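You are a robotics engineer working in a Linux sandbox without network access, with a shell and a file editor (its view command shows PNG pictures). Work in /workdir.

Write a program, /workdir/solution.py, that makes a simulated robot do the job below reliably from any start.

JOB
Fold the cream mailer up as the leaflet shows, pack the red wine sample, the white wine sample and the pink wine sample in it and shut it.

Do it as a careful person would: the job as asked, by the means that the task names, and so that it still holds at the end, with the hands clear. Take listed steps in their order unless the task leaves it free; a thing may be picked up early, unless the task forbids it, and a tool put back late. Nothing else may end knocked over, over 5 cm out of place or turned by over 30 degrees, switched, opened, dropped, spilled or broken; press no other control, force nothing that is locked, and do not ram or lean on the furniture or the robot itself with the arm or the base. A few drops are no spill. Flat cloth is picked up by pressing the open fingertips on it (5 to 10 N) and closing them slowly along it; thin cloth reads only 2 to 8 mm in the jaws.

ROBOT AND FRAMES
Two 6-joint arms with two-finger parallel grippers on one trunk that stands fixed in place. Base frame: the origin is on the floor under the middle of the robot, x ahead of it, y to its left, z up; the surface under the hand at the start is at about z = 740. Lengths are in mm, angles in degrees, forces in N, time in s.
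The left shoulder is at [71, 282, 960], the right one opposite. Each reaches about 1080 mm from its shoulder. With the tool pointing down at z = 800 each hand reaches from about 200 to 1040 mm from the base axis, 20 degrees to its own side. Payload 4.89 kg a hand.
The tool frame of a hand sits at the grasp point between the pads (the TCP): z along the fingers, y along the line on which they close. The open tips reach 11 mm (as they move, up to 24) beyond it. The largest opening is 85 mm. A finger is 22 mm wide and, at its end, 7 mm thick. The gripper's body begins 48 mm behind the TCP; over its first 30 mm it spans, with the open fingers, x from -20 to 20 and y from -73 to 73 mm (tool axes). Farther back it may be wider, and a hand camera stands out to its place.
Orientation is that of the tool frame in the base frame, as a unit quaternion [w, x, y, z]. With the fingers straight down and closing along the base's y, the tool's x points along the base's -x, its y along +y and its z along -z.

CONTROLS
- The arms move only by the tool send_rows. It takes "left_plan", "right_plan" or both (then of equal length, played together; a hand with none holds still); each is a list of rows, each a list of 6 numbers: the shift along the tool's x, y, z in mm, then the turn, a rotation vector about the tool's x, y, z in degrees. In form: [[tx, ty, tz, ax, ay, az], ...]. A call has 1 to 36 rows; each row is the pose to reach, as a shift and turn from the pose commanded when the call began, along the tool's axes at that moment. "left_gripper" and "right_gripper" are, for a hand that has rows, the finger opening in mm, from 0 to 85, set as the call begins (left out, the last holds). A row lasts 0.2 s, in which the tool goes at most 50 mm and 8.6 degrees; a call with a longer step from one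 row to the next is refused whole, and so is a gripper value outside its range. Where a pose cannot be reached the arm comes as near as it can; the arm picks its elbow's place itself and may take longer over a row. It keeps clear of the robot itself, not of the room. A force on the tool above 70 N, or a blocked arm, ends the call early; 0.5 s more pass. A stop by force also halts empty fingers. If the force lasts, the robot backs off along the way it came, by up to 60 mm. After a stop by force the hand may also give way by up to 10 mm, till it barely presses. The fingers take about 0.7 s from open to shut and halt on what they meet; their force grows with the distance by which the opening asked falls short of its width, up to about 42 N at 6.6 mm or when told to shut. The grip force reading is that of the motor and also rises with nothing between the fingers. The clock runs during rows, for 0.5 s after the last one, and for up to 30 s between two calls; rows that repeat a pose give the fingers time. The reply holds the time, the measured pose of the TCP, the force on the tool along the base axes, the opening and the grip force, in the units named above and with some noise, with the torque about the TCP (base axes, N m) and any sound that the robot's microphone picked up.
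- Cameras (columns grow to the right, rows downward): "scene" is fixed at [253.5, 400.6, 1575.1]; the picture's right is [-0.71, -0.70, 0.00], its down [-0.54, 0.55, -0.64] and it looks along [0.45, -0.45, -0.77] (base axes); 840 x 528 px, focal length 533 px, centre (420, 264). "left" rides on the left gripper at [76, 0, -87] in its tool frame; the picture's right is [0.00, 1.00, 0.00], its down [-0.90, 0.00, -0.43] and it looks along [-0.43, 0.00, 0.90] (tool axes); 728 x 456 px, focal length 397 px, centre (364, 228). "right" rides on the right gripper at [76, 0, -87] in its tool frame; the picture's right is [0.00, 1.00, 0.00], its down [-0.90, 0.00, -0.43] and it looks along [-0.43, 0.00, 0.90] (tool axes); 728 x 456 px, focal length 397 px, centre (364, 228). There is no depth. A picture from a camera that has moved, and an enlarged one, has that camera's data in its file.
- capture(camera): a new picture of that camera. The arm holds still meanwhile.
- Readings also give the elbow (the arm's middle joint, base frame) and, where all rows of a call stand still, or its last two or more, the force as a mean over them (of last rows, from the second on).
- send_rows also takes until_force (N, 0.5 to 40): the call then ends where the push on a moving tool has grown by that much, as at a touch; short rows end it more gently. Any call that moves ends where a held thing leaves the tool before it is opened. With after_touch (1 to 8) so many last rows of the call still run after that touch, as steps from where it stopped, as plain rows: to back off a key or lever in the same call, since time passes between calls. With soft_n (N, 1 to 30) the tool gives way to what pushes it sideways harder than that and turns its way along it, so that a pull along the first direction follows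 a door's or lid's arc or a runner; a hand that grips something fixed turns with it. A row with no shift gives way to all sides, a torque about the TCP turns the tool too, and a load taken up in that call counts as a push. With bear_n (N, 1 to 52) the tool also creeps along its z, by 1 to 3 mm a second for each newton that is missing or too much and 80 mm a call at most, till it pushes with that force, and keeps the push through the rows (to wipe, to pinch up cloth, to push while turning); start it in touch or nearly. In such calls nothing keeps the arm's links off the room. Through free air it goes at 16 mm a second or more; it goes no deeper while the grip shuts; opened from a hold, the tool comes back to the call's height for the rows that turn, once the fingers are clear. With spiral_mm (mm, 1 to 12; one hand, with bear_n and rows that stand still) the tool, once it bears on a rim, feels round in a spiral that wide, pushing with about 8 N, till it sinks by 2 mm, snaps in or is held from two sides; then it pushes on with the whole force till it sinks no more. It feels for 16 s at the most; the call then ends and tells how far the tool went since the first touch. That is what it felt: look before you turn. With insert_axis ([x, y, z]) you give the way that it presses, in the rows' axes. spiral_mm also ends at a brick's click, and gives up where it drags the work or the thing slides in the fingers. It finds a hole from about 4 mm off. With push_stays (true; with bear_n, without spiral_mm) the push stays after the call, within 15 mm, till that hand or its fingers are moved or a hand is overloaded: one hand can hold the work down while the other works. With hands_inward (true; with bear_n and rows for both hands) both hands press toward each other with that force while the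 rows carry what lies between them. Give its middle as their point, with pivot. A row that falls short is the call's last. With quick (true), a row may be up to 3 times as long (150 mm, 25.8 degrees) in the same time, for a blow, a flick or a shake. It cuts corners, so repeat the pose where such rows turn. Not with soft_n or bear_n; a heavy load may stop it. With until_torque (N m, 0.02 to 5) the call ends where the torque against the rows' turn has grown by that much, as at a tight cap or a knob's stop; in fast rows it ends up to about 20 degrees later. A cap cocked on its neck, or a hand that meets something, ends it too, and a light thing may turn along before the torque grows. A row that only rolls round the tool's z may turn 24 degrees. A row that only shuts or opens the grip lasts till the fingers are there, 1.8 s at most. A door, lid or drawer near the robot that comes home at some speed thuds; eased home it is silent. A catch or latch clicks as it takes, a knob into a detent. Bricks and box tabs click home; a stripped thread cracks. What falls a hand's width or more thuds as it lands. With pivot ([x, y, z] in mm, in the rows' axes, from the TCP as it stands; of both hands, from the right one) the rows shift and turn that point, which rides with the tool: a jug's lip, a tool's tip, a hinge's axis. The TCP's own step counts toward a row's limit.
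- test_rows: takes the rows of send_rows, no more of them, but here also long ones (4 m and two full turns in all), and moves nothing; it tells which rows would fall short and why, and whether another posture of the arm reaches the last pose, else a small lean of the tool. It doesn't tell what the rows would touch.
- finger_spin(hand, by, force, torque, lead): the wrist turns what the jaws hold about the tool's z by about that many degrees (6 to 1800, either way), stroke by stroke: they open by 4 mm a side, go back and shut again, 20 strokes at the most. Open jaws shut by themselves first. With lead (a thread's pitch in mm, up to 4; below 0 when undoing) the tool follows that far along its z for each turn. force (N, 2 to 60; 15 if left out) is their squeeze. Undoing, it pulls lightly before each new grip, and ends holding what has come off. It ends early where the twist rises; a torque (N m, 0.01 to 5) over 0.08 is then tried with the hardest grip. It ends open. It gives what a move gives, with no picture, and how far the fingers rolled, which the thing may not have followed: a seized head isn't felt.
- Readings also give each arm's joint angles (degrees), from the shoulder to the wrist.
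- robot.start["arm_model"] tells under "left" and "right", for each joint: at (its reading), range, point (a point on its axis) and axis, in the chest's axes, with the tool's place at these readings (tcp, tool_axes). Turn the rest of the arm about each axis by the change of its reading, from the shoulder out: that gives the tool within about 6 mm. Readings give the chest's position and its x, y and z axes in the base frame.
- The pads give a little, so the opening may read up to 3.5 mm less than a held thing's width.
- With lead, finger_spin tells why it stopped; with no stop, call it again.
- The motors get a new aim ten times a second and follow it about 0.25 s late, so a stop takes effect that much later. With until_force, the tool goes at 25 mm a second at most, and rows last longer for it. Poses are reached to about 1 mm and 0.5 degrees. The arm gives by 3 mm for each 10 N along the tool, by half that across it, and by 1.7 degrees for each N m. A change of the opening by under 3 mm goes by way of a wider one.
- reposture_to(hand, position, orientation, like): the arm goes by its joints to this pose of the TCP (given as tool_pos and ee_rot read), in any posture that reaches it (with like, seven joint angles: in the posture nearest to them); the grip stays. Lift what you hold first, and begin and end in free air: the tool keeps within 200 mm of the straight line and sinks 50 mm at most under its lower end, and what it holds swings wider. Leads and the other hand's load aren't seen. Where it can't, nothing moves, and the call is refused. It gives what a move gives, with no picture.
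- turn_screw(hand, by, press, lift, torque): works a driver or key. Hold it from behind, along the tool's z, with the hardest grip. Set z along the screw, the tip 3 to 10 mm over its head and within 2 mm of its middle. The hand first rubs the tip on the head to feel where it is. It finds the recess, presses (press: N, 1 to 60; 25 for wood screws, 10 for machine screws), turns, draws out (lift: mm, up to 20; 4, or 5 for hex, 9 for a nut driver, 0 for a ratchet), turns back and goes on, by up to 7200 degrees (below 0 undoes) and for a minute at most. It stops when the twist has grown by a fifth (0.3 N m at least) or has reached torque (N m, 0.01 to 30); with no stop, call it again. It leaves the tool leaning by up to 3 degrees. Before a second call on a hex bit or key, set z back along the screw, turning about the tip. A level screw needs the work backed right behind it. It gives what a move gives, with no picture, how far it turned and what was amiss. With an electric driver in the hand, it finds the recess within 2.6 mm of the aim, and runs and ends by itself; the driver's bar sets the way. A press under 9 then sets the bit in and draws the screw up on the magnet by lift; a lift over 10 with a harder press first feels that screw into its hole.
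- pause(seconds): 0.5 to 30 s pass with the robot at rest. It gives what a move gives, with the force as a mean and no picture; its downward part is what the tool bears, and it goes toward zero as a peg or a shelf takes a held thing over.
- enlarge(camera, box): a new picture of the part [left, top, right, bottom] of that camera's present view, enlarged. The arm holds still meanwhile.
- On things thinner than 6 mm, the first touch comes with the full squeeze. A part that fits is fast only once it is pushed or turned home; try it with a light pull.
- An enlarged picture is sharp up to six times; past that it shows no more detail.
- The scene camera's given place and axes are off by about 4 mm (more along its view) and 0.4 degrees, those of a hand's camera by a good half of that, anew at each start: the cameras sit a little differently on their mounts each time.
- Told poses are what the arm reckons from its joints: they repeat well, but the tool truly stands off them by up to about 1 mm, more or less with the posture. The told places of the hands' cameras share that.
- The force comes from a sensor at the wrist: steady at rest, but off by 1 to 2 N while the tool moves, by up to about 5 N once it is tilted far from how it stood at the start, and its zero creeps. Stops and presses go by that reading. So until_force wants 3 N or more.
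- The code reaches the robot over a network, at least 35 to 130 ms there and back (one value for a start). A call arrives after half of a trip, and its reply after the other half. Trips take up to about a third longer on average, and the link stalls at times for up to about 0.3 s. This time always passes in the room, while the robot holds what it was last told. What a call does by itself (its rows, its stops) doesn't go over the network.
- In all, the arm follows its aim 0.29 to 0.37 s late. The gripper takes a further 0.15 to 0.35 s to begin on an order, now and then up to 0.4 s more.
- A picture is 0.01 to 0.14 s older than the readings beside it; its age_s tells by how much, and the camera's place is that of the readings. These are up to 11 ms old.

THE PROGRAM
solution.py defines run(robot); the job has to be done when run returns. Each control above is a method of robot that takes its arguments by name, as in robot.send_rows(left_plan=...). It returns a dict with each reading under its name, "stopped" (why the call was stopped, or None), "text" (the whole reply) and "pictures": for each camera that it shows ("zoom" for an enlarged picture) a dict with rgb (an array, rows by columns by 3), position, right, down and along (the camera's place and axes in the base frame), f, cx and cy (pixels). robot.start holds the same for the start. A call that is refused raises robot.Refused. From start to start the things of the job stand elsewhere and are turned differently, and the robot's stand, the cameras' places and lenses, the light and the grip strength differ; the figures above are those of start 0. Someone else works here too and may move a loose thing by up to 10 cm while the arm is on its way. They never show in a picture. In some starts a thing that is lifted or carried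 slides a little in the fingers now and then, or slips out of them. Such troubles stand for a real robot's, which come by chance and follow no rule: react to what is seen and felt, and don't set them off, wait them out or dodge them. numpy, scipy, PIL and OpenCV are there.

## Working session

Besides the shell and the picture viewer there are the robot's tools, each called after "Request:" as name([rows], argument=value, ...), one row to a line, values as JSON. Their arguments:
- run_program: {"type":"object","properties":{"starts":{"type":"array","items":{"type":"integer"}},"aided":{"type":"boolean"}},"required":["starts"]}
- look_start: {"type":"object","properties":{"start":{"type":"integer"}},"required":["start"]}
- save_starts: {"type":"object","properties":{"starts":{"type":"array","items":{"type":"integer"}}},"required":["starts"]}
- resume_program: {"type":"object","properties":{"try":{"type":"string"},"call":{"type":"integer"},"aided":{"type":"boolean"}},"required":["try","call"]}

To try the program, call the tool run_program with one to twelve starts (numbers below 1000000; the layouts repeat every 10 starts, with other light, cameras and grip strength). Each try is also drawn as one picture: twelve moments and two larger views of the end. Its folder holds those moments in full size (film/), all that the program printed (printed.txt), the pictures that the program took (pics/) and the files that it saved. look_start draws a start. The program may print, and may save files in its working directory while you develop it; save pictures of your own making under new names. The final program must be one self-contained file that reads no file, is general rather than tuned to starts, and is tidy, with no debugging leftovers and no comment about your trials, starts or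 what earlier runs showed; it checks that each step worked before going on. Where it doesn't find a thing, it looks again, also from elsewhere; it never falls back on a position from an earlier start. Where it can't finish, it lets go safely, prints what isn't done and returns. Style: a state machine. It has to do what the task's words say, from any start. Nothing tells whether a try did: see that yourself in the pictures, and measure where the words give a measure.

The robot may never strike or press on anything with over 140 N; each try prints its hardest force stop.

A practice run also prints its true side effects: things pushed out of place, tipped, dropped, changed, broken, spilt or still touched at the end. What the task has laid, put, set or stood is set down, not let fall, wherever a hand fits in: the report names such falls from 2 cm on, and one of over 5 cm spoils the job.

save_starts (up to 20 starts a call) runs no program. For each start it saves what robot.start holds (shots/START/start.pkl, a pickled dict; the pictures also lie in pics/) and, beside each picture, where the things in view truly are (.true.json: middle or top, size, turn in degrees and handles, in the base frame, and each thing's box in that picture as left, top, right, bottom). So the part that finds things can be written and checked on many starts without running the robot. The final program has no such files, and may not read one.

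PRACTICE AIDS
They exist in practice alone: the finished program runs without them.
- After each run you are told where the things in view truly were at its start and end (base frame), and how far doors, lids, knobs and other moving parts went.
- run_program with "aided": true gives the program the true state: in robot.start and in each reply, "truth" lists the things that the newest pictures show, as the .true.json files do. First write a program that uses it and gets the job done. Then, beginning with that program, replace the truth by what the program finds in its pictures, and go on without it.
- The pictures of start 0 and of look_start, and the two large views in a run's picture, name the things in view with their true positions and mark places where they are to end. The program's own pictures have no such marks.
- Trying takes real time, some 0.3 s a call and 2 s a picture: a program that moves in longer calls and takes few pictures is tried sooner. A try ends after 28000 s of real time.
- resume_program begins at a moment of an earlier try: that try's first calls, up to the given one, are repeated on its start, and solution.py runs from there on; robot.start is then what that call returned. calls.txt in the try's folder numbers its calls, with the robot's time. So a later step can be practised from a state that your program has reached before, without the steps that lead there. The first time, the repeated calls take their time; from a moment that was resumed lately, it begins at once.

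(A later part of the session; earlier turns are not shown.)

```bash
cd /workdir/dev; cat eyes.py
```

```text
# ---------------------------------------------------------------- what the things look like

HALF_WIDTH, HALF_LENGTH, WALL = 58.5, 103.2, 65.2   # creases of the mailer's floor; height of a wall
SKIN = 1.5                                          # half the card's thickness


class Shape:
    """Flat convex sheets, each given as {name: (parent, outline)}; its first edge is the crease to its parent."""

    def __init__(self, sheets, skin):
        self.skin, self.creases, self.borders = skin, {}, []
        rim, outward, owner, moved_by = [], [], [], []
        for index, (name, (parent, outline)) in enumerate(sheets.items()):
            corners = np.c_[outline, np.full(len(outline), skin)]
            normals = []
            for a, b in zip(corners, np.roll(corners, -1, axis=0)):
                normal = unit(np.cross(b - a, Z))
                normals.append(normal * np.sign(normal @ (a - corners.mean(0))))
                count = max(1, round(np.linalg.norm(b - a) / 6))
                rim += [a + (b - a) * (k + 0.5) / count for k in range(count)]
                outward += normals[-1:] * count
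                owner += [index] * count
                moved_by += [(name if len(normals) > 1 else '', parent or '')] * count
            self.creases[name] = parent, corners[0], np.cross(Z, normals[0])
            self.borders.append((np.array(normals), np.sum(normals * corners, axis=1)))
        self.rim, self.outward, self.owner, self.moved_by = map(np.array, (rim, outward, owner, moved_by))


def mailer_shape():
    """The flat blank: u across it, v from the front wall toward the lid."""
    def across(*half):
        return [(-half[0][0], half[0][1]), *half, *[(-u, v) for u, v in half[:0:-1]]]

    def strip(u0, v0, u1, v1):
        return [(u0, -v0), (u0, v0), (u1, v1), (u1, -v1)]
    sheets = {'floor': (None, across((HALF_LENGTH, -HALF_WIDTH), (HALF_LENGTH, HALF_WIDTH))),
              'front wall': ('floor', across((100, -HALF_WIDTH), (100, -123.7))),
              'back wall': ('floor', across((100, HALF_WIDTH), (100, 123.7))),
              'lid': ('back wall', across((93, 123.7), (93, 237))),
              'tuck flap': ('lid', across((88.5, 237), (88.5, 279), (82, 292), (69, 297.5)))}
    ear = [(100, 122), (100, 61.5), (151, 61.5), (155, 66), (155, 106), (130, 120)]
    wing = [(92, 231), (92, 126), (101, 127), (111, 131), (121, 138), (141, 161), (149, 174), (149, 211)]
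    for side, name in NAME.items():
        for part, parent, outline in (('front ear', 'front wall', np.multiply(ear, (1, -1))),
                                      ('back ear', 'back wall', ear),
                                      ('wing', 'lid', wing),
                                      ('outer wall', 'floor', strip(HALF_LENGTH, 60, 168.3, 60)),
                                      ('wall top', f'{name} outer wall', strip(168.3, 56.7, 175.1, 56.7)),
                                      ('inner wall', f'{name} wall top', strip(175.1, 56.4, 239, 53.5))):
            sheets[f'{name} {part}'] = parent, np.multiply(outline, (side, 1))
    return Shape(sheets, SKIN)


MAILER = mailer_shape()
BOTTLE = Shape({'body': (None, [(-22, -47.5), (22, -47.5), (22.5, 15), (18.5, 24), (9, 28.5), (-9, 28.5), (-18.5, 24), (-22.5, 15)]),
                'cap': ('body', [(-5, 28.5), (5, 28.5), (6.5, 46.5), (-6.5, 46.5)])}, 8.5)


class Thing:
    """A shape somewhere on the table, with its creases bent by these angles."""

    def __init__(self, shape, place, angles=()):
        self.shape, self.place, self.angles = shape, place, dict(angles)
        frames = {}
        for name, (parent, point, axis) in shape.creases.items():
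            frames[name] = frames[parent] if parent else place
            if self.angles.get(name):
                rotation = turn(axis, self.angles[name])
                frames[name] = frames[name] @ pose(point - rotation @ point, rotation)
        self.frames = np.array(list(frames.values()))

    def changed(self, move=(0, 0, 0), angles=()):
        """The thing after a move (x, y, turn) and with some other angles."""
        place = pose(self.place[:3, 3] + (move[0], move[1], 0), turn(Z, move[2]) @ self.place[:3, :3])
        return Thing(self.shape, place, {**self.angles, **dict(angles)})

    def rim(self, step=0):
        frames = self.frames[self.shape.owner]
        return np.einsum('nij,nj->ni', frames[:, :3, :3], self.shape.rim + step) + frames[:, :3, 3]

    def distance(self, origin, rays):
        """How far each ray goes till it meets the thing."""
        nearest = np.full(len(rays), np.inf)
        for frame, (normals, limits) in zip(self.frames, self.shape.borders):
            start, ways = apply(inv(frame), origin), rays @ frame[:3, :3]
            far = (self.shape.skin - start[2]) / np.where(abs(ways[:, 2]) < 1e-6, 1e-6, ways[:, 2])
            hit = (far > 0) & ((start + far[:, None] * ways) @ normals.T <= limits).all(1)
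            nearest[hit] = np.minimum(nearest, far)[hit]
        return nearest


# ---------------------------------------------------------------- finding them in pictures

class View:
    """A picture of a hand's camera. The table is green; card and bottles are warm; the hand's own fingers are left out."""

    def __init__(self, side, picture, tool, gap):
        self.side = side
        self.camera = self.told = pose(picture['position'], axes(picture['along'], picture['right']))
        self.focal, self.centre = picture['f'], vec(picture['cx'], picture['cy']) - 0.5
        self.rgb = cv2.GaussianBlur(np.asarray(picture['rgb'], np.float32), (0, 0), 0.9)
        self.clear = np.ones(self.rgb.shape[:2], np.float32)
        for way in (-1, 1):
            for link in (((0, -2), (0, 14), (45, -2), (45, 20)), ((38, -2), (45, 34), (85, -gap / 2), (85, 30))):
                corners = [(x, way * (gap / 2 + y), tip_length(gap) + 1 - back) for x in (-13, 13) for back, y in link]
                cv2.fillConvexPoly(self.clear, cv2.convexHull(np.int32(self.project(apply(tool, corners)))), 0)
        red, green, blue = cv2.split(self.rgb)
        self.green = self.clear * np.clip(0.5 + (0.89 * green - red) / (0.12 * green + 4), 0, 1) * (blue < green)
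        self.warm = self.clear * (red > 0.92 * green) * (red - 0.75 * green > 11)
        reddish = (red > 1.27 * green + 4) & (blue > 0.72 * green)
        yellow = (blue < 0.62 * green - 4) & (red < 1.27 * green)
        self.wine = self.warm * (reddish | yellow)

    def project(self, points):
        local = apply(inv(self.camera), points)
        return self.centre + self.focal * local[..., :2] / np.maximum(local[..., 2:], 10)

    def rays(self, pixels):
        ways = np.c_[pixels - self.centre, np.full(len(pixels), self.focal)] @ self.camera[:3, :3].T
        return ways / np.linalg.norm(ways, axis=1, keepdims=True)

    @staticmethod
    def sample(layer, pixels):
        """The layer's values at these pixels; 0 outside the picture."""
        return ndimage.map_coordinates(layer, np.moveaxis(pixels[..., ::-1], -1, 0), order=1)


class Trace:
    """Where a view should show the rim of a thing, or some points of it."""

    def __init__(self, view, thing, some=slice(None)):
        self.view, shape = view, thing.shape
        self.points = thing.rim()[some]
        pixels = view.project(self.points)
        towards = lambda step: view.project(thing.rim(step)[some]) - pixels
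        normals = towards(np.cross(Z, shape.outward))[:, ::-1] * (1, -1)
        normals *= (np.sign(np.sum(normals * towards(shape.outward), axis=1)) / (np.hypot(*normals.T) + 1e-9))[:, None]
        self.normals = normals
        self.pixels = pixels + normals * abs(np.sum(normals * towards(shape.skin * Z), axis=1))[:, None]
        eye = view.camera[:3, 3]
        self.depth = np.linalg.norm(self.points - eye, axis=1)
        framed = (abs(pixels - view.centre) < view.centre - 4).all(1)
        self.seen = framed & (thing.distance(eye, view.rays(pixels)) > self.depth - 4)
        self.outline = self.seen.copy()
        for step in (0.7, 5):
            self.outline[self.outline] = np.isinf(thing.distance(eye, view.rays((self.pixels + step * normals)[self.outline])))

    def across(self, layer, steps):
        return self.view.sample(layer, self.pixels[:, None] + np.asarray(steps)[:, None] * self.normals[:, None])

    def edges(self, reach):
        """Which points of the outline have a step from warm to green within reach, and how far out it lies."""
        steps = np.arange(-reach - 4, reach + 5)
        green, warm = self.across(self.view.green, steps), self.across(self.view.warm, steps)
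        rise = np.maximum(green[:, 3:-1] - green[:, 1:-3], 0)
        merit = rise[:, 2:-2] * warm[:, :-8] * green[:, 7:-1] / (1 + (steps[4:-4] / reach) ** 2)
        weights = np.take_along_axis(rise, merit.argmax(1)[:, None] + np.arange(5), axis=1)
        offsets = steps[4:-4][merit.argmax(1)] + weights @ np.arange(-2, 3) / (weights.sum(1) + 1e-6)
        return self.outline & (merit.max(1) > 0.15), offsets

    def contrast(self):
        """For each point, from 0 to 1, how clearly the colour changes right there; NaN where it is hidden."""
        tones = np.log(12 + np.array([self.across(layer, np.arange(-2, 3)) for layer in cv2.split(self.view.rgb)]))
        change = np.linalg.norm(tones[..., 2:] - tones[..., :-2], axis=0).max(1)
        return np.where(self.seen & (self.across(self.view.clear, [0])[:, 0] > 0.5), np.minimum(change / 0.3, 1), np.nan)


def support(thing, views):
    """How well the views bear the thing's outline out; under 20 it isn't there."""
    total = 0
    for view in views:
        trace = Trace(view, thing)
        found, offsets = trace.edges(8)
        close = found & (abs(offsets - 0.7) < 1.3 + 1.6 * view.focal / trace.depth)
        wrong = trace.outline & ~close & (found | (trace.across(view.green, [-6])[:, 0] > 0.5))
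        total += close.sum() - wrong.sum()
    return total


def search(thing, views, span, step, turns):
    """The best of all moves on a grid: warm just inside the outline, green just outside."""
    line = np.arange(-span, span + 1, step)
    shifts = np.stack(np.meshgrid(line, line, 0), axis=-1).reshape(-1, 1, 3)
    middle, score = thing.place[:3, 3], np.zeros((len(turns), len(shifts)))
    for k, angle in enumerate(turns):
        for view in views:
            trace = Trace(view, thing.changed((0, 0, angle)))
            chosen = np.flatnonzero(trace.outline)[::1 + step // 5]
            pixels, depth = trace.pixels[chosen], trace.depth[chosen, None]
            aside = trace.normals[chosen] * 0.7 * step * view.focal / depth
            inner, outer = (view.project(view.camera[:3, 3] + depth * view.rays(pixels + s * aside) + shifts) for s in (-1, 1))
            score[k] += (view.sample(view.warm, inner) * view.sample(view.green, outer) - 0.5 * view.sample(view.green, inner)).sum(1)
    k, best = np.unravel_index(score.argmax(), score.shape)
    return thing.changed((*shifts[best, 0, :2], turns[k]))


def scan(thing, views, name, angles):
    """The thing with this crease at that angle which puts the part's rim on the clearest edges."""
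    def clarity(guess):
        return sum(np.nansum(Trace(view, guess, (thing.shape.moved_by == name).any(1)).contrast() - 0.4) for view in views)
    return max((thing.changed(angles={name: angle}) for angle in angles), key=clarity)


def fit(thing, views, free=(), mounts=None):
    """Moves the thing, and bends its free creases, till its outline lies on the edges in the views.

    Its unknowns: x, y, turn, the pixels by which blur swells the outline, the creases and, with mounts (a dict
    in which they are noted), how each camera sits on its hand."""
    sides = list(NAME) if mounts is not None else []
    spread = np.r_[30, 30, 8, 1, [6] * len(free), [2.5, 2.5, 2.5, 0.25, 0.25, 0.25] * len(sides)]

    def varied(change):
        for side, c in zip(sides, change[4 + len(free):].reshape(-1, 6)):
            mounts[side] = pose(c[:3], Rotation.from_rotvec(c[3:], degrees=True).as_matrix())
            for view in views:
                if view.side == side:
                    view.camera = view.told @ mounts[side]
        return thing.changed(change, {name: thing.angles.get(name, 0) + c for name, c in zip(free, change[4:])})

    def misfit(change, marks):
        rim = varied(change).rim()
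        gaps = [np.sum((view.project(rim[found]) - goal) * normals, axis=1) for view, found, goal, normals in marks]
        return np.r_[np.concatenate(gaps) + change[3], 2 * change / spread]
    change = np.zeros(len(spread))
    for reach in (20, 12, 7, 4, 3):
        marks = []
        for view in views:
            trace = Trace(view, varied(change))
            found, offsets = trace.edges(reach)
            goal = view.project(trace.points) + offsets[:, None] * trace.normals
            marks.append((view, found, goal[found], trace.normals[found]))
        change = least_squares(misfit, change, args=(marks,), loss='cauchy', f_scale=reach / 3, x_scale=spread, max_nfev=6).x
    return varied(change)


class Chart:
    """A level plane as the views show it, in cells; the whole table, unless a place and a size are given."""

    def __init__(self, views, height=0, place=pose((850, 0, TABLE)), size=(450, 800), cell=4):
        self.views, self.cell = views, cell
        self.points = apply(place, np.mgrid[-size[0]:size[0]:cell, -size[1]:size[1]:cell, height:height + 1][..., 0].transpose(1, 2, 0))

    def layer(self, name):
        return np.max([view.sample(getattr(view, name), view.project(self.points)) for view in self.views], axis=0)

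    def share(self, name, outer, inner=-1):
        """For each cell, which share of the ring round it is of this colour."""
        reach = outer // self.cell
        radius = np.hypot(*np.mgrid[-reach:reach + 1, -reach:reach + 1]) * self.cell
        ring = np.float32((radius > inner) & (radius <= outer))
        return cv2.filter2D(self.layer(name), -1, ring / ring.sum(), borderType=cv2.BORDER_CONSTANT)


def table_edge(views, y):
    """The x at which the green begins, near this y."""
    x, y = np.meshgrid(np.arange(450.0, 800.0), np.arange(y - 450, y + 450, 6), indexing='ij')
    points = np.stack([x, y, np.full(x.shape, TABLE)], axis=-1)
    rise = sum(np.diff(view.sample(view.green, view.project(points)), axis=0).sum(1) for view in views)
    return x[ndimage.gaussian_filter1d(rise, 1.5).argmax(), 0] + 0.5


def wine_of(bottle, views):
    """Tells a bottle by its colour beside the white of its label."""
    def colour(view, spots):
        pixels = view.project(apply(bottle.place, [(u, v, 16) for u, v in spots]))
        return np.median([view.sample(layer, pixels) for layer in cv2.split(view.rgb)], axis=1) + 1
    shoulder = [(u, v) for u in range(-12, 13, 3) for v in (17, 20, 23)] + [(u, v) for u in (-20, 20) for v in range(-42, 15, 4)]
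    label = [(u, v) for u in range(-12, 13, 3) for v in range(-36, 8, 4)]
    view = max(views, key=lambda view: view.sample(view.wine, view.project(apply(bottle.place, [(*p, 16) for p in shoulder]))).sum())
    red, green, blue = colour(view, shoulder)
    if blue < 0.7 * green:
        return 'white'
    if red > 1.2 * green:
        return 'red' if red > 2.5 * green or red < 0.58 * colour(view, label)[0] else 'pink'


def find_bottles(views, edge):
    """The bottles that lie on the table in these views, by their wine."""
    chart, bottles = Chart(views, 12), {}
    score = chart.share('wine', 40) * (chart.share('green', 80, 60) + 0.1) * (chart.points[..., 0] > edge + 15)
    for _ in range(6):
        if score.max() < 0.03:
            break
        middle = chart.points.reshape(-1, 3)[score.argmax()]
        score[np.linalg.norm(chart.points - middle, axis=-1) < 55] = 0
        bottle = search(Thing(BOTTLE, pose((*middle[:2], TABLE))), views, 36, 4, range(0, 360, 12))
        ways = [fit(Thing(BOTTLE, bottle.place @ way), views) for way in (np.eye(4), pose((0, -18, 0), turn(Z, 180)))]
        bottle = max(ways, key=lambda way: support(way, views))
        if support(bottle, views) >= 16 and wine_of(bottle, views):
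            bottles.setdefault(wine_of(bottle, views), bottle)
    return bottles


def bottle_face(across, along, margin=0):
    return (abs(across) < 22.5 + margin) & (along > -47.5 - margin) & (along < 26 + margin - np.maximum(abs(across) - 12, 0))


def bottles_in(mailer, views):
    """The bottles that lie in the open box, by their wine: each shows as a frame of its colour round a label."""
    chart, bottles = Chart(views, 19, mailer.place, (94, 57), 1), {}
    wine, looks = 0, 1e-3
    for view in views:
        ways = chart.points - view.camera[:3, 3]
        free = mailer.distance(view.camera[:3, 3], ways.reshape(-1, 3)).reshape(ways.shape[:2]) > 1
        wine, looks = wine + free * view.sample(view.wine, view.project(chart.points)), looks + free
    wine, stencils = np.float32(wine / looks), {}
    for angle in range(0, 360, 4):
        across, along = np.tensordot(turn(Z, -angle)[:2, :2], np.mgrid[-54:55, -54:55], 1)
        label = (abs(across) < 18) & (abs(along + 14) < 27)
        frame = bottle_face(across, along) & ~label
        stencils[angle] = frame / frame.sum() - 0.6 * label / label.sum()
    for _ in range(3):
        scores = {angle: cv2.filter2D(wine, -1, stencil, borderType=cv2.BORDER_CONSTANT) for angle, stencil in stencils.items()}
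        angle = max(scores, key=lambda angle: scores[angle].max())
        if scores[angle].max() < 0.25:
            break
        bottle = Thing(BOTTLE, pose(chart.points.reshape(-1, 3)[scores[angle].argmax()] - 16 * Z, turn(Z, angle) @ mailer.place[:3, :3]))
        wine[bottle_face(*apply(inv(bottle.place), chart.points).transpose(2, 0, 1)[:2], 5)] = 0
        if wine_of(bottle, views):
            bottles.setdefault(wine_of(bottle, views), bottle)
    return bottles
```

```bash
cd /workdir/dev; cat bench.py st.py
```

```text
# ---------------------------------------------------------------- the work place

def tilted(elevation, heading):
    """A way of pointing: `elevation` below level, `heading` from +v toward -u."""
    return vec(-sind(heading) * cosd(elevation), cosd(heading) * cosd(elevation), -sind(elevation))


class Bench:
    """The arms, and what is known of the table. Places on the mailer are (u, v, height) from the middle of its floor."""

    def __init__(self, robot):
        self.arms = Arms(robot)
        self.mounts = {side: np.eye(4) for side in NAME}
        self.mailer = self.edge = self.room = None
        self.bottles = {}
        self.views = []

    @property
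    def box(self):
        return self.mailer.place

    def at(self, side, point, z, x, gap=0, corner=(0, 0)):
        """The tool pose that puts the fingertips at a point of the box; written for the right hand."""
        mirror = vec(side, 1, 1)
        rotation = axes(mirror * z, mirror * x)
        tip = vec(corner[0], side * corner[1], tip_length(gap))
        return self.box @ pose(mirror * point - rotation @ tip, rotation)

    def touch(self, side, point, way, z, x):
        """The pose in which the shut fingers' leading corner is at `point` when they push along `way`."""
        along = axes(z, x).T @ unit(way)
        return self.at(side, point, z, x, 0, np.clip(3 * along[:2], -1, 1) * (11, 7))

    def squared(self, x):
        return pose((x, self.box[1, 3], TABLE), turn(Z, -90))

    def clear_of(self, side, *where):
        """Like `at`, but as if the mailer lay square and near, however it is turned."""
        return self.squared(min(self.box[0, 3], 770)) @ inv(self.box) @ self.at(side, *where)

    def watching(self, side, shift=0):
        return self.clear_of(side, vec(190 + shift, -30 - shift, 310 + shift), tilted(72, 66), tilted(0, 246))

    def view(self, side):
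        a = self.arms
        picture = a.robot.capture(camera=NAME[side])['pictures'][NAME[side]]
        view = View(side, picture, a.measured(side), a.gap(side))
        view.camera = view.told @ self.mounts[side]
        return view

    def overview(self, shift=0):
        """Pictures of the whole table, with the hands turned this way and that."""
        views = []
        for x, y, elevation, roll in ((680, 360, 78, 30), (680, 200, 66, -30), (750, 200, 90, -60)):
            facing = axes(tilted(elevation, -90), -X)
            self.arms.play({side: [pose((x - shift, -side * (y + shift), TABLE + 360), turn(Z, side * roll) @ facing)]
                            for side in NAME}, {side: 0 for side in NAME}, rest=1)
            views += [self.view(side) for side in NAME]
        return views

    def locate(self, views, expected):
        """The mailer as the views show it: its creases may be as expected, as they were, or between."""
        before = self.mailer.angles
        guesses = [self.mailer.changed(angles={name: share * angle + (1 - share) * before.get(name, 0)
                                               for name, angle in expected.items()}) for share in (1, 0.5, 0)[:1 + 2 * bool(expected)]]
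        guesses.append(search(guesses[0], views, 120, 12, range(-30, 31, 5)))
        free = [name for name, angle in guesses[0].angles.items() if angle > 10 and 'ear' not in name and 'top' not in name]
        found = max((fit(guess, views, free) for guess in guesses), key=lambda found: support(found, views))
        for name in expected:
            if name == 'front wall' or 'ear' in name:
                found = scan(found, views, name, range(0, 100 if 'ear' in name else 80, 3))
        return found

    def observe(self, expected=None, sides=(LEFT, RIGHT)):
        """Takes these hands up to look at the mailer; failing that, from farther off."""
        for shift in (0, 50):
            self.arms.play({side: [self.watching(side, shift)] for side in sides}, {side: 0 for side in sides}, rest=1)
            self.views = [self.view(side) for side in sides]
            found = self.locate(self.views, expected or {})
            if support(found, self.views) >= 20:
                self.mailer = found
                return
        raise Setback('the mailer is not to be seen')

    def confirm(self, *sides):
        """A last look from where the hands are, just before they touch the mailer."""
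        require(support(self.mailer, [self.view(side) for side in sides]) > -10, 'the mailer has been moved')

    def angle(self, name, side=None):
        return self.mailer.angles.get(f'{NAME[side]} {name}' if side else name, 0)

    def withdraw(self):
        """Sets down what is carried, lets go of the card and takes both hands up."""
        a = self.arms
        if a.carrying and a.gap(a.carrying) > 30:
            side, a.carrying = a.carrying, None
            a.move(side, [a.shifted(side, (TABLE + 12 - a.aim[side][2, 3]) * Z)], until_force=6)
            a.move(side, [a.aim[side]], grip=56, rest=3)
        a.carrying = None
        for side in list(a.pressing):
            a.unpress(side)
        for side in NAME:
            if a.aim[side][2, 3] < TABLE + 290:
                if 1.5 < a.gap(side) < 30:
                    a.move(side, [a.aim[side]], grip=34, rest=3)
                back = a.aim[side] @ pose((0, 0, -80))
                a.move(side, [back, pose((min(0, 820 - back[0, 3]), 0, max(0, TABLE + 300 - back[2, 3]))) @ back], speed=25)


# ---------------------------------------------------------------- bringing the blank to the table's edge

OVERHANG = 28.0                                     # from the table's edge to the middle of the floor
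MIDDLE = vec(0, 50, 0)                              # of the flat blank
TRAILING_EDGES = ((88.5, 258, -1, 0), (205, -55, 0, 1), (-205, 55, 0, -1), (-155, -86, 1, 0), (149, 192, -1, 0), (115, -121, 0, 1))


class Placing(Bench):
    def sliding(self, side, points):
        """How many of these points an upright fingertip can follow at table height, without running into the table's edge."""
        beyond = points[:, 0] - self.edge
        near = np.hypot(points[:, 0] - 60, points[:, 1] + side * 420) < 905
        climbing = np.r_[abs(beyond[0]) < 20, (np.diff(beyond) > 0) & (beyond[1:] > -20) & (beyond[:-1] < 15)]
        return int(np.cumprod(near & ~climbing).sum())

    def feel_table(self, side, low):
        """Lowers a fingertip to the table; gives the height at which it slides with a light push."""
        a = self.arms
        if low[0, 3] < self.edge:
            a.move(side, [low])
            return -5
        a.move(side, [low], speed=2, until_force=3)
        return a.measured(side)[2, 3] - tip_length(0) - TABLE - 0.5

    def route(self, goal):
        return [blend(self.box, goal, share, MIDDLE) for share in np.linspace(0, 1, 9)]

    def swept(self, goal):
        """Points that the blank's rim may pass on its way, turned first or on the way."""
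        turned = pose(apply(self.box, MIDDLE), goal[:3, :3]) @ pose(-MIDDLE)
        legs = [(self.box, goal)] if self.can_pull(goal) else [(self.box, goal), (self.box, turned), (turned, goal)]
        return np.vstack([Thing(MAILER, blend(*leg, share, MIDDLE)).rim() for leg in legs for share in np.linspace(0, 1, 20)])

    def can_pull(self, goal):
        nooks = np.array([[apply(p, (side * 165, 70, 0)) for side in NAME] for p in self.route(goal)])
        forward = np.einsum('psk,pk->ps', nooks[:-1] - nooks[1:], [p[:3, 1] for p in self.route(goal)[1:]])
        return forward.min() > -0.1 and all(self.sliding(s, nooks[:, i]) == len(nooks) for i, s in enumerate(NAME))

    def pull_blank(self, goal):
        """Pulls the flat blank to the goal with a fingertip in the nook behind each side wall."""
        a = self.arms

        def finger(side, blank, room, height):
            return blank @ pose([side * (162 + room), 71 + room, height + tip_length(0)], axes(-Z, -Y))
        a.play({s: [finger(s, self.box, 7, 60)] for s in NAME}, {LEFT: 0, RIGHT: 0}, rest=1)
        self.confirm(LEFT, RIGHT)
        a.play({s: [finger(s, self.box, 7, 6)] for s in NAME}, speed=25)
        level = {s: self.feel_table(s, finger(s, self.box, 7, -5)) for s in NAME}
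        a.play({s: [finger(s, p, 0.7, level[s]) for p in self.route(goal)] for s in NAME}, speed=16, rest=1)
        a.play({s: [finger(s, goal, 6, 3), finger(s, goal, 6, 130)] for s in NAME})
        self.mailer = Thing(MAILER, goal)

    def turn_blank(self, degrees):
        """Pins the blank's middle with one hand and pushes an edge round it with the other."""
        a = self.arms
        sense = np.sign(degrees)
        spun = [self.box @ pose(MIDDLE) @ pose((0, 0, 0), turn(Z, t)) @ pose(-MIDDLE)
                for t in np.linspace(0, degrees, int(abs(degrees) / 4) + 2)]

        def stroke(side, point, way):
            tips = np.array([apply(p, point - 15 * way) for p in spun])
            aside = np.cumprod(side * (apply(self.box, MIDDLE) - tips)[:, 1] > 100).sum()
            return spun[:min(aside, self.sliding(side, tips))]
        edges = [(vec(sense * u, v, 0), vec(sense * du, dv, 0)) for u, v, du, dv in TRAILING_EDGES]
        side, point, way = max(((s, *e) for s in NAME for e in edges), key=lambda c: len(stroke(*c)))
        poses = stroke(side, point, way)
        require(len(poses) > 1, 'no edge of the blank can be pushed round')
        x = max((X, -X, Y, -Y), key=lambda d: -(poses[len(poses) // 2][:3, :3] @ d)[0])
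        half = 11 if abs(x @ way) > 0.5 else 7
        finger = lambda blank, room, height: blank @ pose(point - way * (half + room) + (height + tip_length(0)) * Z, axes(-Z, x))
        slant = vec(0, -side * 0.4, -1)
        pin = lambda height: pose(apply(self.box, MIDDLE) + (height + 4) * Z - tip_length(0) * unit(slant), axes(slant, -X))
        a.play({side: [finger(self.box, 10, 60)], -side: [pin(60)]}, {LEFT: 0, RIGHT: 0}, rest=1)
        self.confirm(LEFT, RIGHT)
        a.play({side: [finger(self.box, 10, 6)], -side: [pin(7)]}, speed=25)
        a.press(-side, 14)
        level = self.feel_table(side, finger(self.box, 10, -5))
        a.move(side, [finger(p, 0, level) for p in poses], speed=18, rest=1)
        a.unpress(-side)
        a.play({side: [finger(poses[-1], 8, 4), finger(poses[-1], 8, 130)], -side: [pin(15), pin(130)]})
        self.mailer = Thing(MAILER, poses[-1])

    def overhangs(self):
        """Whether a finger can get under the front of both side walls, while the floor's middle is well on the table."""
        corners = apply(self.box, [(-208, 0, 0), (0, 0, 0), (208, 0, 0)])[:, 0] - self.edge
        return corners.max() < 40 and corners[1] > 21 and abs(heading_of(self.box) + 90) < 5

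    def shove(self, goal):
        """Pushes the mailer straight to or from the table's edge by the rims of its flat side walls."""
        a = self.arms
        way = 1 if goal[0, 3] > self.box[0, 3] else -1

        def finger(side, blank, room, height):
            return blank @ pose([side * 215, -way * (62 + room), height + tip_length(0)], axes(-Z, side * X))
        a.play({s: [finger(s, self.box, 8, 130), finger(s, self.box, 8, 6)] for s in NAME}, {LEFT: 0, RIGHT: 0})
        level = {s: self.feel_table(s, finger(s, self.box, 8, -5)) for s in NAME}
        a.play({s: [finger(s, p, 0, level[s]) for p in self.route(goal)] for s in NAME}, speed=10, rest=1)
        a.play({s: [finger(s, goal, 6, 3), finger(s, goal, 6, 130)] for s in NAME})
        self.mailer = Thing(MAILER, goal, self.mailer.angles)


# ---------------------------------------------------------------- folding the box

def swing(angle, radius):
    """Where the outer face of a panel is, `radius` from its crease: (outward, up)."""
    return vec(radius * cosd(angle) + SKIN * sind(angle), SKIN + radius * sind(angle) - SKIN * cosd(angle))


class Folding(Bench):
    def hold_floor(self, side, lengthwise=False):
        if lengthwise:
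            gap, hold = 50, lambda h: self.at(side, vec(30, 19, h), -Z, -Y, 50)
        else:
            gap, hold = 32, lambda h: self.at(side, vec(42, 0, h), tilted(72, 90), X, 32, (11, 0))
        self.arms.move(side, [hold(130)], grip=gap, rest=1)
        self.confirm(-side)
        self.arms.move(side, [hold(8)])
        self.arms.press(side, 26)

    def let_go(self, side):
        a = self.arms
        a.unpress(side)
        a.move(side, [a.shifted(side, 140 * Z)])

    def under_front(self, u, out, up, elevation=35, heading=12, angle=0):
        return self.touch(LEFT, vec(u, -out, up), vec(0, sind(angle), cosd(angle)), tilted(elevation, heading), -Z)

    def loosen_back(self):
        a = self.arms
        hold = lambda h: self.at(RIGHT, vec(15, 84, h), -Z, -Y, 80)
        lift = lambda angle: self.under_front(35, *(swing(angle, 165) - (HALF_WIDTH, 0)), angle=angle)
        a.play({RIGHT: [hold(120), hold(8)],
                LEFT: [self.under_front(80, 145, 60, 55, 20), self.under_front(35, 145, -18)]}, {LEFT: 0, RIGHT: 80})
        a.press(RIGHT, 26)
        a.move(LEFT, [lift(-7)] + [lift(t) for t in range(0, 61, 5)], speed=18)
        a.move(LEFT, [lift(t) for t in range(50, 9, -10)] + [self.under_front(35, 145, 20)])

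    def behind_lid(self, angle, radius=130, u=122, elevation=None, heading=None):
        """The right fingertip on the outside of the back wall or lid, when these stand at this angle."""
        out, up = swing(angle, radius)
        roll = min(angle, 90)
        way = tilted(elevation or 25 + max(0, angle - 50) / 3, heading or 90 + max(0, angle - 40) / 3)
        return self.touch(RIGHT, vec(u, HALF_WIDTH + out, up), vec(0, -sind(angle), cosd(angle)), way,
                          vec(0, -sind(roll), cosd(roll)))

    def back_wall(self):
        a, push = self.arms, self.behind_lid
        hold = lambda v, h: self.at(LEFT, vec(5, v, h), tilted(38, 0), -Z, 70, (11, 0))
        low = lambda t, u=80: push(t, 55, u, 42 + max(0, t - 100) / 4, 105 - max(0, t - 100) / 3)
        aside = self.at(RIGHT, vec(200, 130, 160), tilted(50, 80), -Y)
        a.unpress(RIGHT)
        a.play({RIGHT: [a.shifted(RIGHT, 130 * Z), aside],
                LEFT: [self.under_front(20, 140, 110), hold(-8, 70)]}, {LEFT: 70})
        a.move(LEFT, [hold(-8, 8)], speed=15)
        a.press(LEFT, 30)
        a.move(RIGHT, [push(30, u=200), push(10, u=175), push(10)], grip=0, speed=30)
        a.move(RIGHT, [push(t) for t in range(20, 101, 10)] + [push(100, 130, 80, 42, 110), low(98)], speed=20)
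        a.move(RIGHT, [low(t) for t in (106, 114, 122, 130, 136, 140)], speed=12, rest=1)
        a.move(RIGHT, [low(t) for t in (120, 100, 80, 65)] + [low(65, 200), aside], speed=25)
        a.unpress(LEFT)
        a.move(LEFT, [hold(-40, 60), self.under_front(100, 110, 150, 55, 20)])

    def before_front(self, angle):
        out, up = swing(angle, 51)
        share = max(0, angle - 40) / 100
        return self.under_front(60, HALF_WIDTH + out, up, 35 + 17 * share, 12 + 18 * share, angle)

    def front_wall(self):
        a, push = self.arms, self.before_front
        self.hold_floor(RIGHT, lengthwise=True)
        a.move(LEFT, [self.under_front(120, 145, 90, 55, 20), self.under_front(60, 145, -18)])
        a.move(LEFT, [push(t) for t in [-18, *range(0, 141, 10), 142]], speed=15, rest=1)
        a.move(LEFT, [push(t) for t in (120, 100, 80, 60)] + [self.under_front(140, 100, 110, 55, 50)])
        self.let_go(RIGHT)

    def ears(self, side):
        a = self.arms
        self.hold_floor(-side)
        for end in (-1, 1):
            def push(angle, radius=43, rise=0):
                out, inward = swing(angle, radius) - (0, SKIN)
                lean, height = 68, np.interp(angle, (0, 90), (33, 21))
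                v = HALF_WIDTH + height * cosd(lean) - inward * sind(lean)
                up = SKIN + height * sind(lean) + inward * cosd(lean)
                normal = vec(-sind(angle), -end * cosd(angle), 0)
                heading = 90 + end * np.interp(angle, (0, 60, 150), (12, 0, -18))
                return self.touch(side, vec(100 + out, end * v, up + rise), normal, tilted(35, heading), -Y)
            start = [push(-20, 110, 60), push(-20, 100), push(-20)]
            a.move(side, start, grip=0)
            a.move(side, [push(t) for t in range(0, 161, 10)], speed=10, rest=1)
            a.move(side, [push(t) for t in (130, 100, 70)] + [push(50, 60), self.at(side, vec(200, 0, 90), tilted(35, 90), -Y)])
        self.let_go(-side)

    def outer_wall(self, side):
        a = self.arms

        def push(angle, v=min(-40, self.edge - apply(self.box, (side * 208, 0, 0))[0] - 9)):
            out, up = swing(angle, 105)
            return self.touch(side, vec(HALF_LENGTH + out, v, up), vec(-sind(angle), 0, cosd(angle)), tilted(35, 15), -Z)
        self.hold_floor(-side)
        a.move(side, [self.at(side, vec(215, -85, 70), tilted(55, 20), -Y), push(-9, -75), push(-9)], grip=0)
        a.move(side, [push(t) for t in range(0, 97, 8)], speed=15, rest=1)
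        a.move(side, [push(t) for t in (80, 60, 40, 30)] + [push(30, -80), self.at(side, vec(260, -90, 150), tilted(55, 20), -Y)])
        self.let_go(-side)

    def stand_walls(self, side):
        """Bears on the top edges of two ears and draws them together: that stands the front and back walls upright."""
        a = self.arms
        over = lambda height, gap: self.at(side, vec(np.interp(gap, (18, 78), (98, 105)), 0, height), -Z, X, gap)
        a.move(side, [over(140, 78)], grip=78, rest=1)
        self.confirm(-side)
        a.move(side, [over(76, 78)])
        a.move(side, [over(66, 78)], speed=4)
        for gap, height in ((66, 63), (54, 60), (42, 57), (30, 53), (18, 49.5)):
            a.move(side, [over(height, gap)], grip=gap, rest=1)
        require(a.read(side, 'force')[2] > 4, 'the ears were not felt under the fingers')

    def inner_finger(self, side, u, up, elevation=90, gap=52):
        """The pose in which the inner finger's pad edge is at (u, up)."""
        return self.at(side, vec(u, 0, up), tilted(elevation, 90), -Y, gap, (0, gap / 2))

    def roll_wall(self, side):
        a = self.arms
        finger = lambda *place: self.inner_finger(side, *place)

        def rising(angle):
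            out, up = swing(angle, 115) + 7 * vec(sind(angle), -cosd(angle))
            return finger(HALF_LENGTH + out, up, 35)

        def over(angle):
            radius = 46
            return finger(HALF_LENGTH - radius * sind(angle) + 9 * cosd(angle),
                          WALL + SKIN + radius * cosd(angle) + 2 * sind(angle), 35 + 55 * angle / 90)
        a.move(side, [finger(275, 130, 35), finger(255, 75, 35), rising(31)], grip=52)
        a.move(side, [rising(t) for t in range(36, 91, 9)] + [over(t) for t in range(0, 91, 10)], speed=12)
        a.move(side, [finger(57, 55), finger(57, 28)], speed=6)

    def lock_wall(self, side):
        a = self.arms
        for gap, u, up in ((44, 60, 21), (36, 68, 14), (28, 75, 10), (18, 84, 9), (0, 94.5, 9)):
            a.move(side, [self.inner_finger(side, u, up, 90, max(gap, 10))], grip=gap, rest=2)
        require(6 < a.gap(side) < 13, f'the {NAME[side]} inner wall did not go into its slots')

    def carry_box(self, goal):
        a = self.arms
        move = goal @ inv(self.box)
        a.play({s: [a.shifted(s, 4 * Z), pose(4 * Z) @ move @ a.aim[s], move @ a.aim[s]] for s in NAME}, speed=20, rest=1)
        self.mailer = Thing(MAILER, goal, self.mailer.angles)

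    def seat_walls(self):
        """Lets go of the side walls and presses their tops down, till the tabs are home."""
        a = self.arms
        top = lambda height, gap=0: {s: [self.at(s, vec(98, 0, height), -Z, -Y, gap)] for s in NAME}
        if a.gap(LEFT) > 5:
            a.play(top(10, 30), {s: 30 for s in NAME}, rest=3)
        a.play(top(85, 30))
        a.play(top(72), {s: 0 for s in NAME}, rest=3)
        a.play(top(55), speed=2, rest=2)
        require(min(a.read(s, 'force')[2] for s in NAME) > 12, 'the side walls were not felt under the fingers')
        a.play(top(72), speed=6)
        a.play(top(150))
```

```bash
cd /workdir/dev; cat pk.py lid.py
```

```text
# ---------------------------------------------------------------- the bottles

WINES = ('red', 'white', 'pink')
BERTH = 63.0                                        # how far from the middle the two outer bottles lie in the box
BODY = -9.0                                         # middle of a bottle's body, from the middle of its length
UPRIGHT_GRASPS = ((12, 0), (16, 0), (21, 0))        # (lean, skew); these fit into the box
FAR_GRASPS = [(lean, skew) for lean in (15, 25, 35, 45) for skew in (0, 15, -15, 30, -30)]


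def grasp(bottle, end, lean, skew=0, height=0):
    """The tool pose on a lying bottle; the camera is toward this end, and the hand leans that way."""
    z = vec(0, -end * sind(lean), -cosd(lean))
    return bottle @ pose((0, BODY, 0), turn(Z, skew)) @ pose((height + 3 + 11 * sind(lean)) * Z - tip_length(46) * z, axes(z, end * Y))


class Packing(Bench):
    def hand_for(self, wine):
        return LEFT if self.bottles[wine].place[1, 3] > self.box[1, 3] else RIGHT

    def choose_grasp(self, side, bottle, grasps):
        """The first of these grasps that the hand reaches with its camera toward the robot, or None."""
        homeward = unit(vec(60, -side * 420, TABLE) - bottle[:3, 3]) @ bottle[:3, 1]
        ends = [end for end in sorted((1, -1), key=lambda end: -end * homeward) if end * homeward > -0.3]
        for lean, skew in grasps:
            for end in ends:
                if self.arms.reaches(side, [grasp(bottle, end, lean, skew, height) for height in (100, -5)]):
                    return end, lean, skew

    def pick(self, side, wine, grasps):
        """Takes the bottle up, after a look from above and another from close by; gives the grasp."""
        a = self.arms
        for _ in range(3):
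            bottle = self.bottles[wine].place
            hold = self.choose_grasp(side, bottle, grasps)
            require(hold, f'the {wine} wine is out of reach')
            over = lambda height: grasp(bottle, *hold, height)
            if a.aim[side][2, 3] > TABLE + 200:
                a.move(side, [self.beside(side, 300)])
            for height in (100, 28):
                a.move(side, [over(height)], grip=85 if hold[2] else 66, rest=1)
                seen = find_bottles([self.view(side)], self.edge).get(wine)
                if not seen:
                    del self.bottles[wine]
                    raise Setback(f'the {wine} wine is not where it was')
                self.bottles[wine] = seen
                shift, turned = apart(seen.place, bottle)
                if shift > 15 or turned > 10:
                    a.move(side, [over(100)])
                    break
                bottle = seen.place
            else:
                a.move(side, [over(22)])
                require(not a.move(side, [over(0)], until_force=8), f'the fingers met something beside the {wine} wine')
                a.move(side, [over(0)], grip=0)
                require(41 < a.gap(side) < 50, f'the {wine} wine is not in the fingers')
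                a.carrying = side
                del self.bottles[wine]
                a.move(side, [over(22)], speed=12)
                return hold[:2]
        raise Setback(f'the {wine} wine keeps moving')

    def release(self, side, low):
        a = self.arms
        a.move(side, [low], speed=4, rest=1)
        a.carrying = None
        a.move(side, [low], grip=52, rest=3)

    def beside(self, side, height):
        return self.clear_of(side, vec(300, 0, height), tilted(78, 0), -Y)

    def off_lane(self, points, lane):
        """How far these points lie outside the lane, where card and hands come low while the box is folded."""
        u, v = lane - points[..., 1], points[..., 0] - self.edge - OVERHANG
        return abs(u) - np.where(u > 0, np.interp(v, (260, 400), (343, 200)), np.interp(v, (60, 100, 190, 300), (330, 305, 305, 200)))

    def free_spot(self, wine, lane, taken):
        """The nearest place on the bottle's side of the lane where it lies free and is easy to reach, or None."""
        points, clear = self.room
        middle = self.bottles[wine].place[:3, 3]
        side = LEFT if middle[1] > lane else RIGHT
        spots = points[clear & (self.off_lane(points - 48 * X, lane) > 35) & (side * (lane - points[..., 1]) > 0)
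                       & (np.hypot(points[..., 0] - 60, points[..., 1] + side * 420) < 870) & (points[..., 0] > self.edge + 80)]
        for obstacle, room in [(taken, 70)] + [(bottle.rim(), 85) for other, bottle in self.bottles.items() if other != wine]:
            spots = spots[KDTree(obstacle[:, :2]).query(spots[:, :2])[0] > room]
        return min(spots, key=lambda spot: np.linalg.norm(spot - middle), default=None)

    def move_aside(self, wine, lane, taken):
        """Carries a bottle low over the table to a free place beside the lane."""
        a, side = self.arms, LEFT if self.bottles[wine].place[1, 3] > lane else RIGHT
        spot = self.free_spot(wine, lane, taken)
        require(spot is not None, f'there is no free place for the {wine} wine')
        end, lean = self.pick(side, wine, FAR_GRASPS)
        lying = pose(spot, turn(Z, 90 * end))
        a.move(side, [grasp(lying, end, lean, 0, 22), grasp(lying, end, lean, 0, 10)], speed=30)
        self.release(side, grasp(lying, end, lean, 0, -0.5))
        self.bottles[wine] = Thing(BOTTLE, lying)
        a.move(side, [a.shifted(side, 120 * Z), self.beside(side, 300)])

    def slid(self, side, bottle):
        """How far the carried bottle is from where it should be, along its length."""
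        views = [self.view(side)]
        seen = fit(search(Thing(BOTTLE, bottle), views, 20, 4, [0]), views)
        return (inv(bottle) @ seen.place)[1, 3] if support(seen, views) >= 10 else 0

    def lay(self, side, end, lean, way):
        """Takes the carried bottle round the lid and over a side wall, lays it down and pushes it this way to its berth."""
        a = self.arms
        lying = lambda u, height: self.box @ pose((u, 4, 3 + height), turn(Z, 90 + 90 * end))
        there = apply(inv(self.box), a.aim[side][:3, 3])
        wide = pose(self.box[:3, 0] * side * max(0, 260 - side * there[0])) @ a.aim[side]
        a.move(side, [wide, grasp(lying(side * 240, 22), end, lean)], speed=35, rest=1)
        slid = self.slid(side, lying(side * 240, 22))
        self.confirm(-side)
        over = lambda u, height: grasp(lying(u, height) @ pose((0, -slid, 0)), end, lean)
        a.move(side, [over(side * 185, 82), over(26 * way, 82), over(26 * way, 26)], speed=35)
        require(not a.move(side, [over(26 * way, 5)], until_force=8), 'something lies in the berth')
        self.release(side, over(26 * way, -0.5))
        a.move(side, [over(26 * way, 26)], speed=12)
        if way:
            self.nudge(side, lying(26 * way, 0), way)
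        self.leave_box(side)

    def in_box(self, side, u, v, height):
        return self.at(side, vec(side * u, v, height), tilted(78, 0), -Y)

    def enter_box(self, side):
        self.arms.move(side, [self.in_box(side, side * 150, -5, 200), self.in_box(side, 0, -5, 100)], grip=0, rest=1)
        self.confirm(-side)

    def leave_box(self, side):
        self.arms.move(side, [self.in_box(side, 0, -5, 100), self.in_box(side, side * 150, -5, 200)])

    def nudge(self, side, bottle, way):
        """Lowers the shut fingers beside a bottle in the box and pushes it this way to its berth."""
        a = self.arms
        u, v, _ = apply(inv(self.box) @ bottle, (0, BODY, 0))
        a.move(side, [self.in_box(side, u - way * 42, v, 30)], grip=0, speed=25, rest=2)
        require(not a.move(side, [self.in_box(side, u - way * 42, v, 8)], until_force=8), 'the fingers came down on a bottle')
        a.move(side, [self.in_box(side, way * (BERTH - 35), v, 8)], speed=8, rest=1)
        a.move(side, [self.in_box(side, way * (BERTH - 44), v, 8), self.in_box(side, way * (BERTH - 44), v, 40)], speed=15)

    def drag(self, side, bottle, shift, degrees=0):
        """Bears on a bottle with the shut fingers, leaning away from the nearest side wall, and slides it."""
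        a = self.arms
        start = apply(bottle, (0, BODY, 17))
        u = apply(inv(self.box), start)[0]
        z = self.box[:3, 0] * np.interp(u, (-130, -100, -60, 60, 100, 130), (0.3, 0, -0.3, 0.3, 0, -0.3)) - Z
        def finger(share, height):
            rotation = turn(Z, (share - 0.5) * degrees) @ axes(z, -self.box[:3, 1])
            return pose(start + share * shift + height * Z - tip_length(0) * rotation[:, 2], rotation)
        a.move(side, [finger(0, 90), finger(0, 26)], grip=0)
        require(a.move(side, [finger(0, -6)], until_force=4), 'the bottle was not felt under the fingers')
        level = (apply(a.measured(side), tip_length(0) * Z) - start)[2] - 2.5
        a.move(side, [finger(0, level)] * 2 + [finger(1, level)], speed=6, rest=1)
        a.move(side, [finger(1, 90)], speed=25)

    def crowding(self, wine):
        """The shift that makes room for the fingers beside a bottle on the table; None if there is room."""
        bottle = self.bottles[wine].place
        near = [self.mailer.rim()] + [other.rim() for name, other in self.bottles.items() if name != wine]
        across, along, height = apply(inv(bottle), np.vstack(near)).T
        close = (abs(along - BODY) < 40) & (abs(across) < np.interp(height, (20, 65), (46, 80))) & (6 < height) & (height < 100)
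        if close.any():
            return bottle[:3, 0] * -60 * np.sign(across[close].sum())


# ---------------------------------------------------------------- the lid

LID = 113.3
HOLD, STRADDLE = 28, 36                             # the fingers lead the lid this far from the flap's crease, and this far apart
TUCKED = 111                                        # the flap is bent this far on its way into the box


class Shutting(Bench):
    def opening(self):
        """How far the lid stands open."""
        return 180 - self.angle('back wall') - self.angle('lid')

    def on_lid(self, opening, along, inward, u=0.0):
        """A point that rides with the lid, when that stands open by this angle."""
        lean = self.angle('back wall')
        return vec(u, HALF_WIDTH + WALL * cosd(lean) - along * cosd(opening) - inward * sind(opening),
                   SKIN + WALL * sind(lean) + along * sind(opening) - inward * cosd(opening))

    def on_flap(self, opening, fold, along, outward, u=0.0):
        return self.on_lid(opening, LID + along * cosd(fold) + outward * sind(fold), along * sind(fold) - outward * cosd(fold), u)

    def on_flap_edge(self, side, along, gap=3, give=0, fold=0):
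        """The fingers astride the tuck flap, their tips this far from its crease."""
        point = lambda *where: self.on_flap(self.opening() - give, fold, *where)
        return self.at(side, point(along, 0, 10 + along / 2), (point(0, 0) - point(1, 0)) * cosd(30) - X * sind(30), X, gap)

    def off_lid(self, side, fold=0):
        """The way from over the tuck flap out to the side."""
        clear = self.on_flap_edge(side, 90, 45, 0, fold)
        return [clear, pose(self.box[:3, 0] * side * 100 + 30 * Z) @ clear]

    def hold_lid(self, side):
        a = self.arms
        a.move(side, self.off_lid(side)[::-1], grip=45)
        self.confirm(-side)
        a.move(side, [self.on_flap_edge(side, 20)])
        a.move(side, [a.aim[side]], grip=0)
        require(1 < a.gap(side) < 6, 'the tuck flap is not in the fingers')

    def wing(self, side):
        """Bends a wing so far that it springs back square to the lid, which the other hand holds."""
        a = self.arms

        def push(angle, radius=43, along=68):
            out, inward = swing(angle, radius) - (0, SKIN)
            heading = 90 + np.interp(angle, (0, 60, 150), (12, 0, -18))
            return self.touch(side, self.on_lid(self.opening(), along, inward, 92 + out), vec(-sind(angle), -cosd(angle), 0),
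                              tilted(35, heading), -Y)
        self.hold_lid(-side)
        a.move(side, [push(-20, 150, 120), push(-20, 100), push(-20)], grip=0)
        a.move(side, [push(t) for t in [*range(0, 161, 10), 168]], speed=12, rest=1)
        a.move(side, [push(t) for t in (150, 125, 100, 75)] + [push(70, 90), self.at(side, vec(250, -20, 200), tilted(50, 90), -Y)], speed=25)
        a.move(-side, [a.aim[-side]], grip=45, rest=2)
        a.move(-side, self.off_lid(-side))

    def backstop(self, room=1.0, u=25, height=48):
        """The right fingertips behind the back wall."""
        return self.touch(RIGHT, vec(u, HALF_WIDTH + 2 + 48 * cosd(self.angle('back wall')) + room, height), -Y, tilted(30, 115), -Y)

    def back_box(self):
        self.arms.move(RIGHT, [self.backstop(25, 190, 90), self.backstop(14)], grip=0)
        self.arms.move(RIGHT, [self.backstop()], speed=6)

    def crease_flap(self):
        """Bends the tuck flap forward, while the other hand keeps the box from sliding back."""
        a = self.arms
        hold = lambda fold, give: self.on_flap_edge(LEFT, 20, 3, give, fold)
        self.hold_lid(LEFT)
        self.back_box()
        a.move(LEFT, [hold(t, min(t, 7)) for t in range(5, 96, 5)], speed=20, rest=1)
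        a.move(LEFT, [hold(t, (t - 48) / 6.5) for t in (85, 72, 60, 50)], speed=20)
        a.move(LEFT, [a.aim[LEFT]], grip=35, rest=2)
        a.play({LEFT: self.off_lid(LEFT, 50), RIGHT: [self.backstop(14), self.backstop(25, 190, 90)]})

    def astride(self, opening, fold, room=0):
        """The left hand over the lid's corner: one fingertip on the outside of the flap, the other behind the lid."""
        z = tilted(min(opening + 90 - fold / 2, 95), 0)
        return self.at(LEFT, self.on_flap(opening, fold, HOLD, SKIN + room), z, X, STRADDLE, (0, STRADDLE / 2))

    def on_top(self, opening, elevation):
        """The left hand with its farther fingertip on the lid."""
        point = self.on_lid(opening, LID - HOLD, -SKIN)
        return self.at(LEFT, point, tilted(elevation, 0), X, STRADDLE, (0, -STRADDLE / 2 - 7 * (elevation > 90 + opening)))

    def close_lid(self):
        """Bends the flap in, leads the lid down till the flap is behind the front wall, and presses it home."""
        a = self.arms
        opening, fold = self.opening(), self.angle('tuck flap')
        a.move(LEFT, [pose(70 * Z) @ self.astride(opening, fold, 14)], grip=STRADDLE)
        self.confirm(RIGHT)
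        self.back_box()
        a.move(LEFT, [self.astride(opening, fold, 14)])
        lower = max(opening - 17, 40)
        a.move(LEFT, [self.astride(opening + (lower - opening) * share, fold + (TUCKED - fold) * share)
                      for share in np.linspace(0.04, 1, 6)], speed=12)
        a.move(LEFT, [self.astride(t, TUCKED) for t in np.linspace(lower, 18, 10)[1:]], speed=8)
        a.move(LEFT, [self.on_top(18, elevation) for elevation in (65, 80, 95)], speed=8)
        a.move(LEFT, [self.on_top(t, 100) for t in (14, 10, 6, 2, -2)], speed=4, rest=3)
        a.move(LEFT, [a.shifted(LEFT, 12 * Z)], speed=4)
        a.play({LEFT: [a.shifted(LEFT, 60 * Z), a.shifted(LEFT, 120 * Z)], RIGHT: [self.backstop(14), self.backstop(25, 190, 90)]})
```

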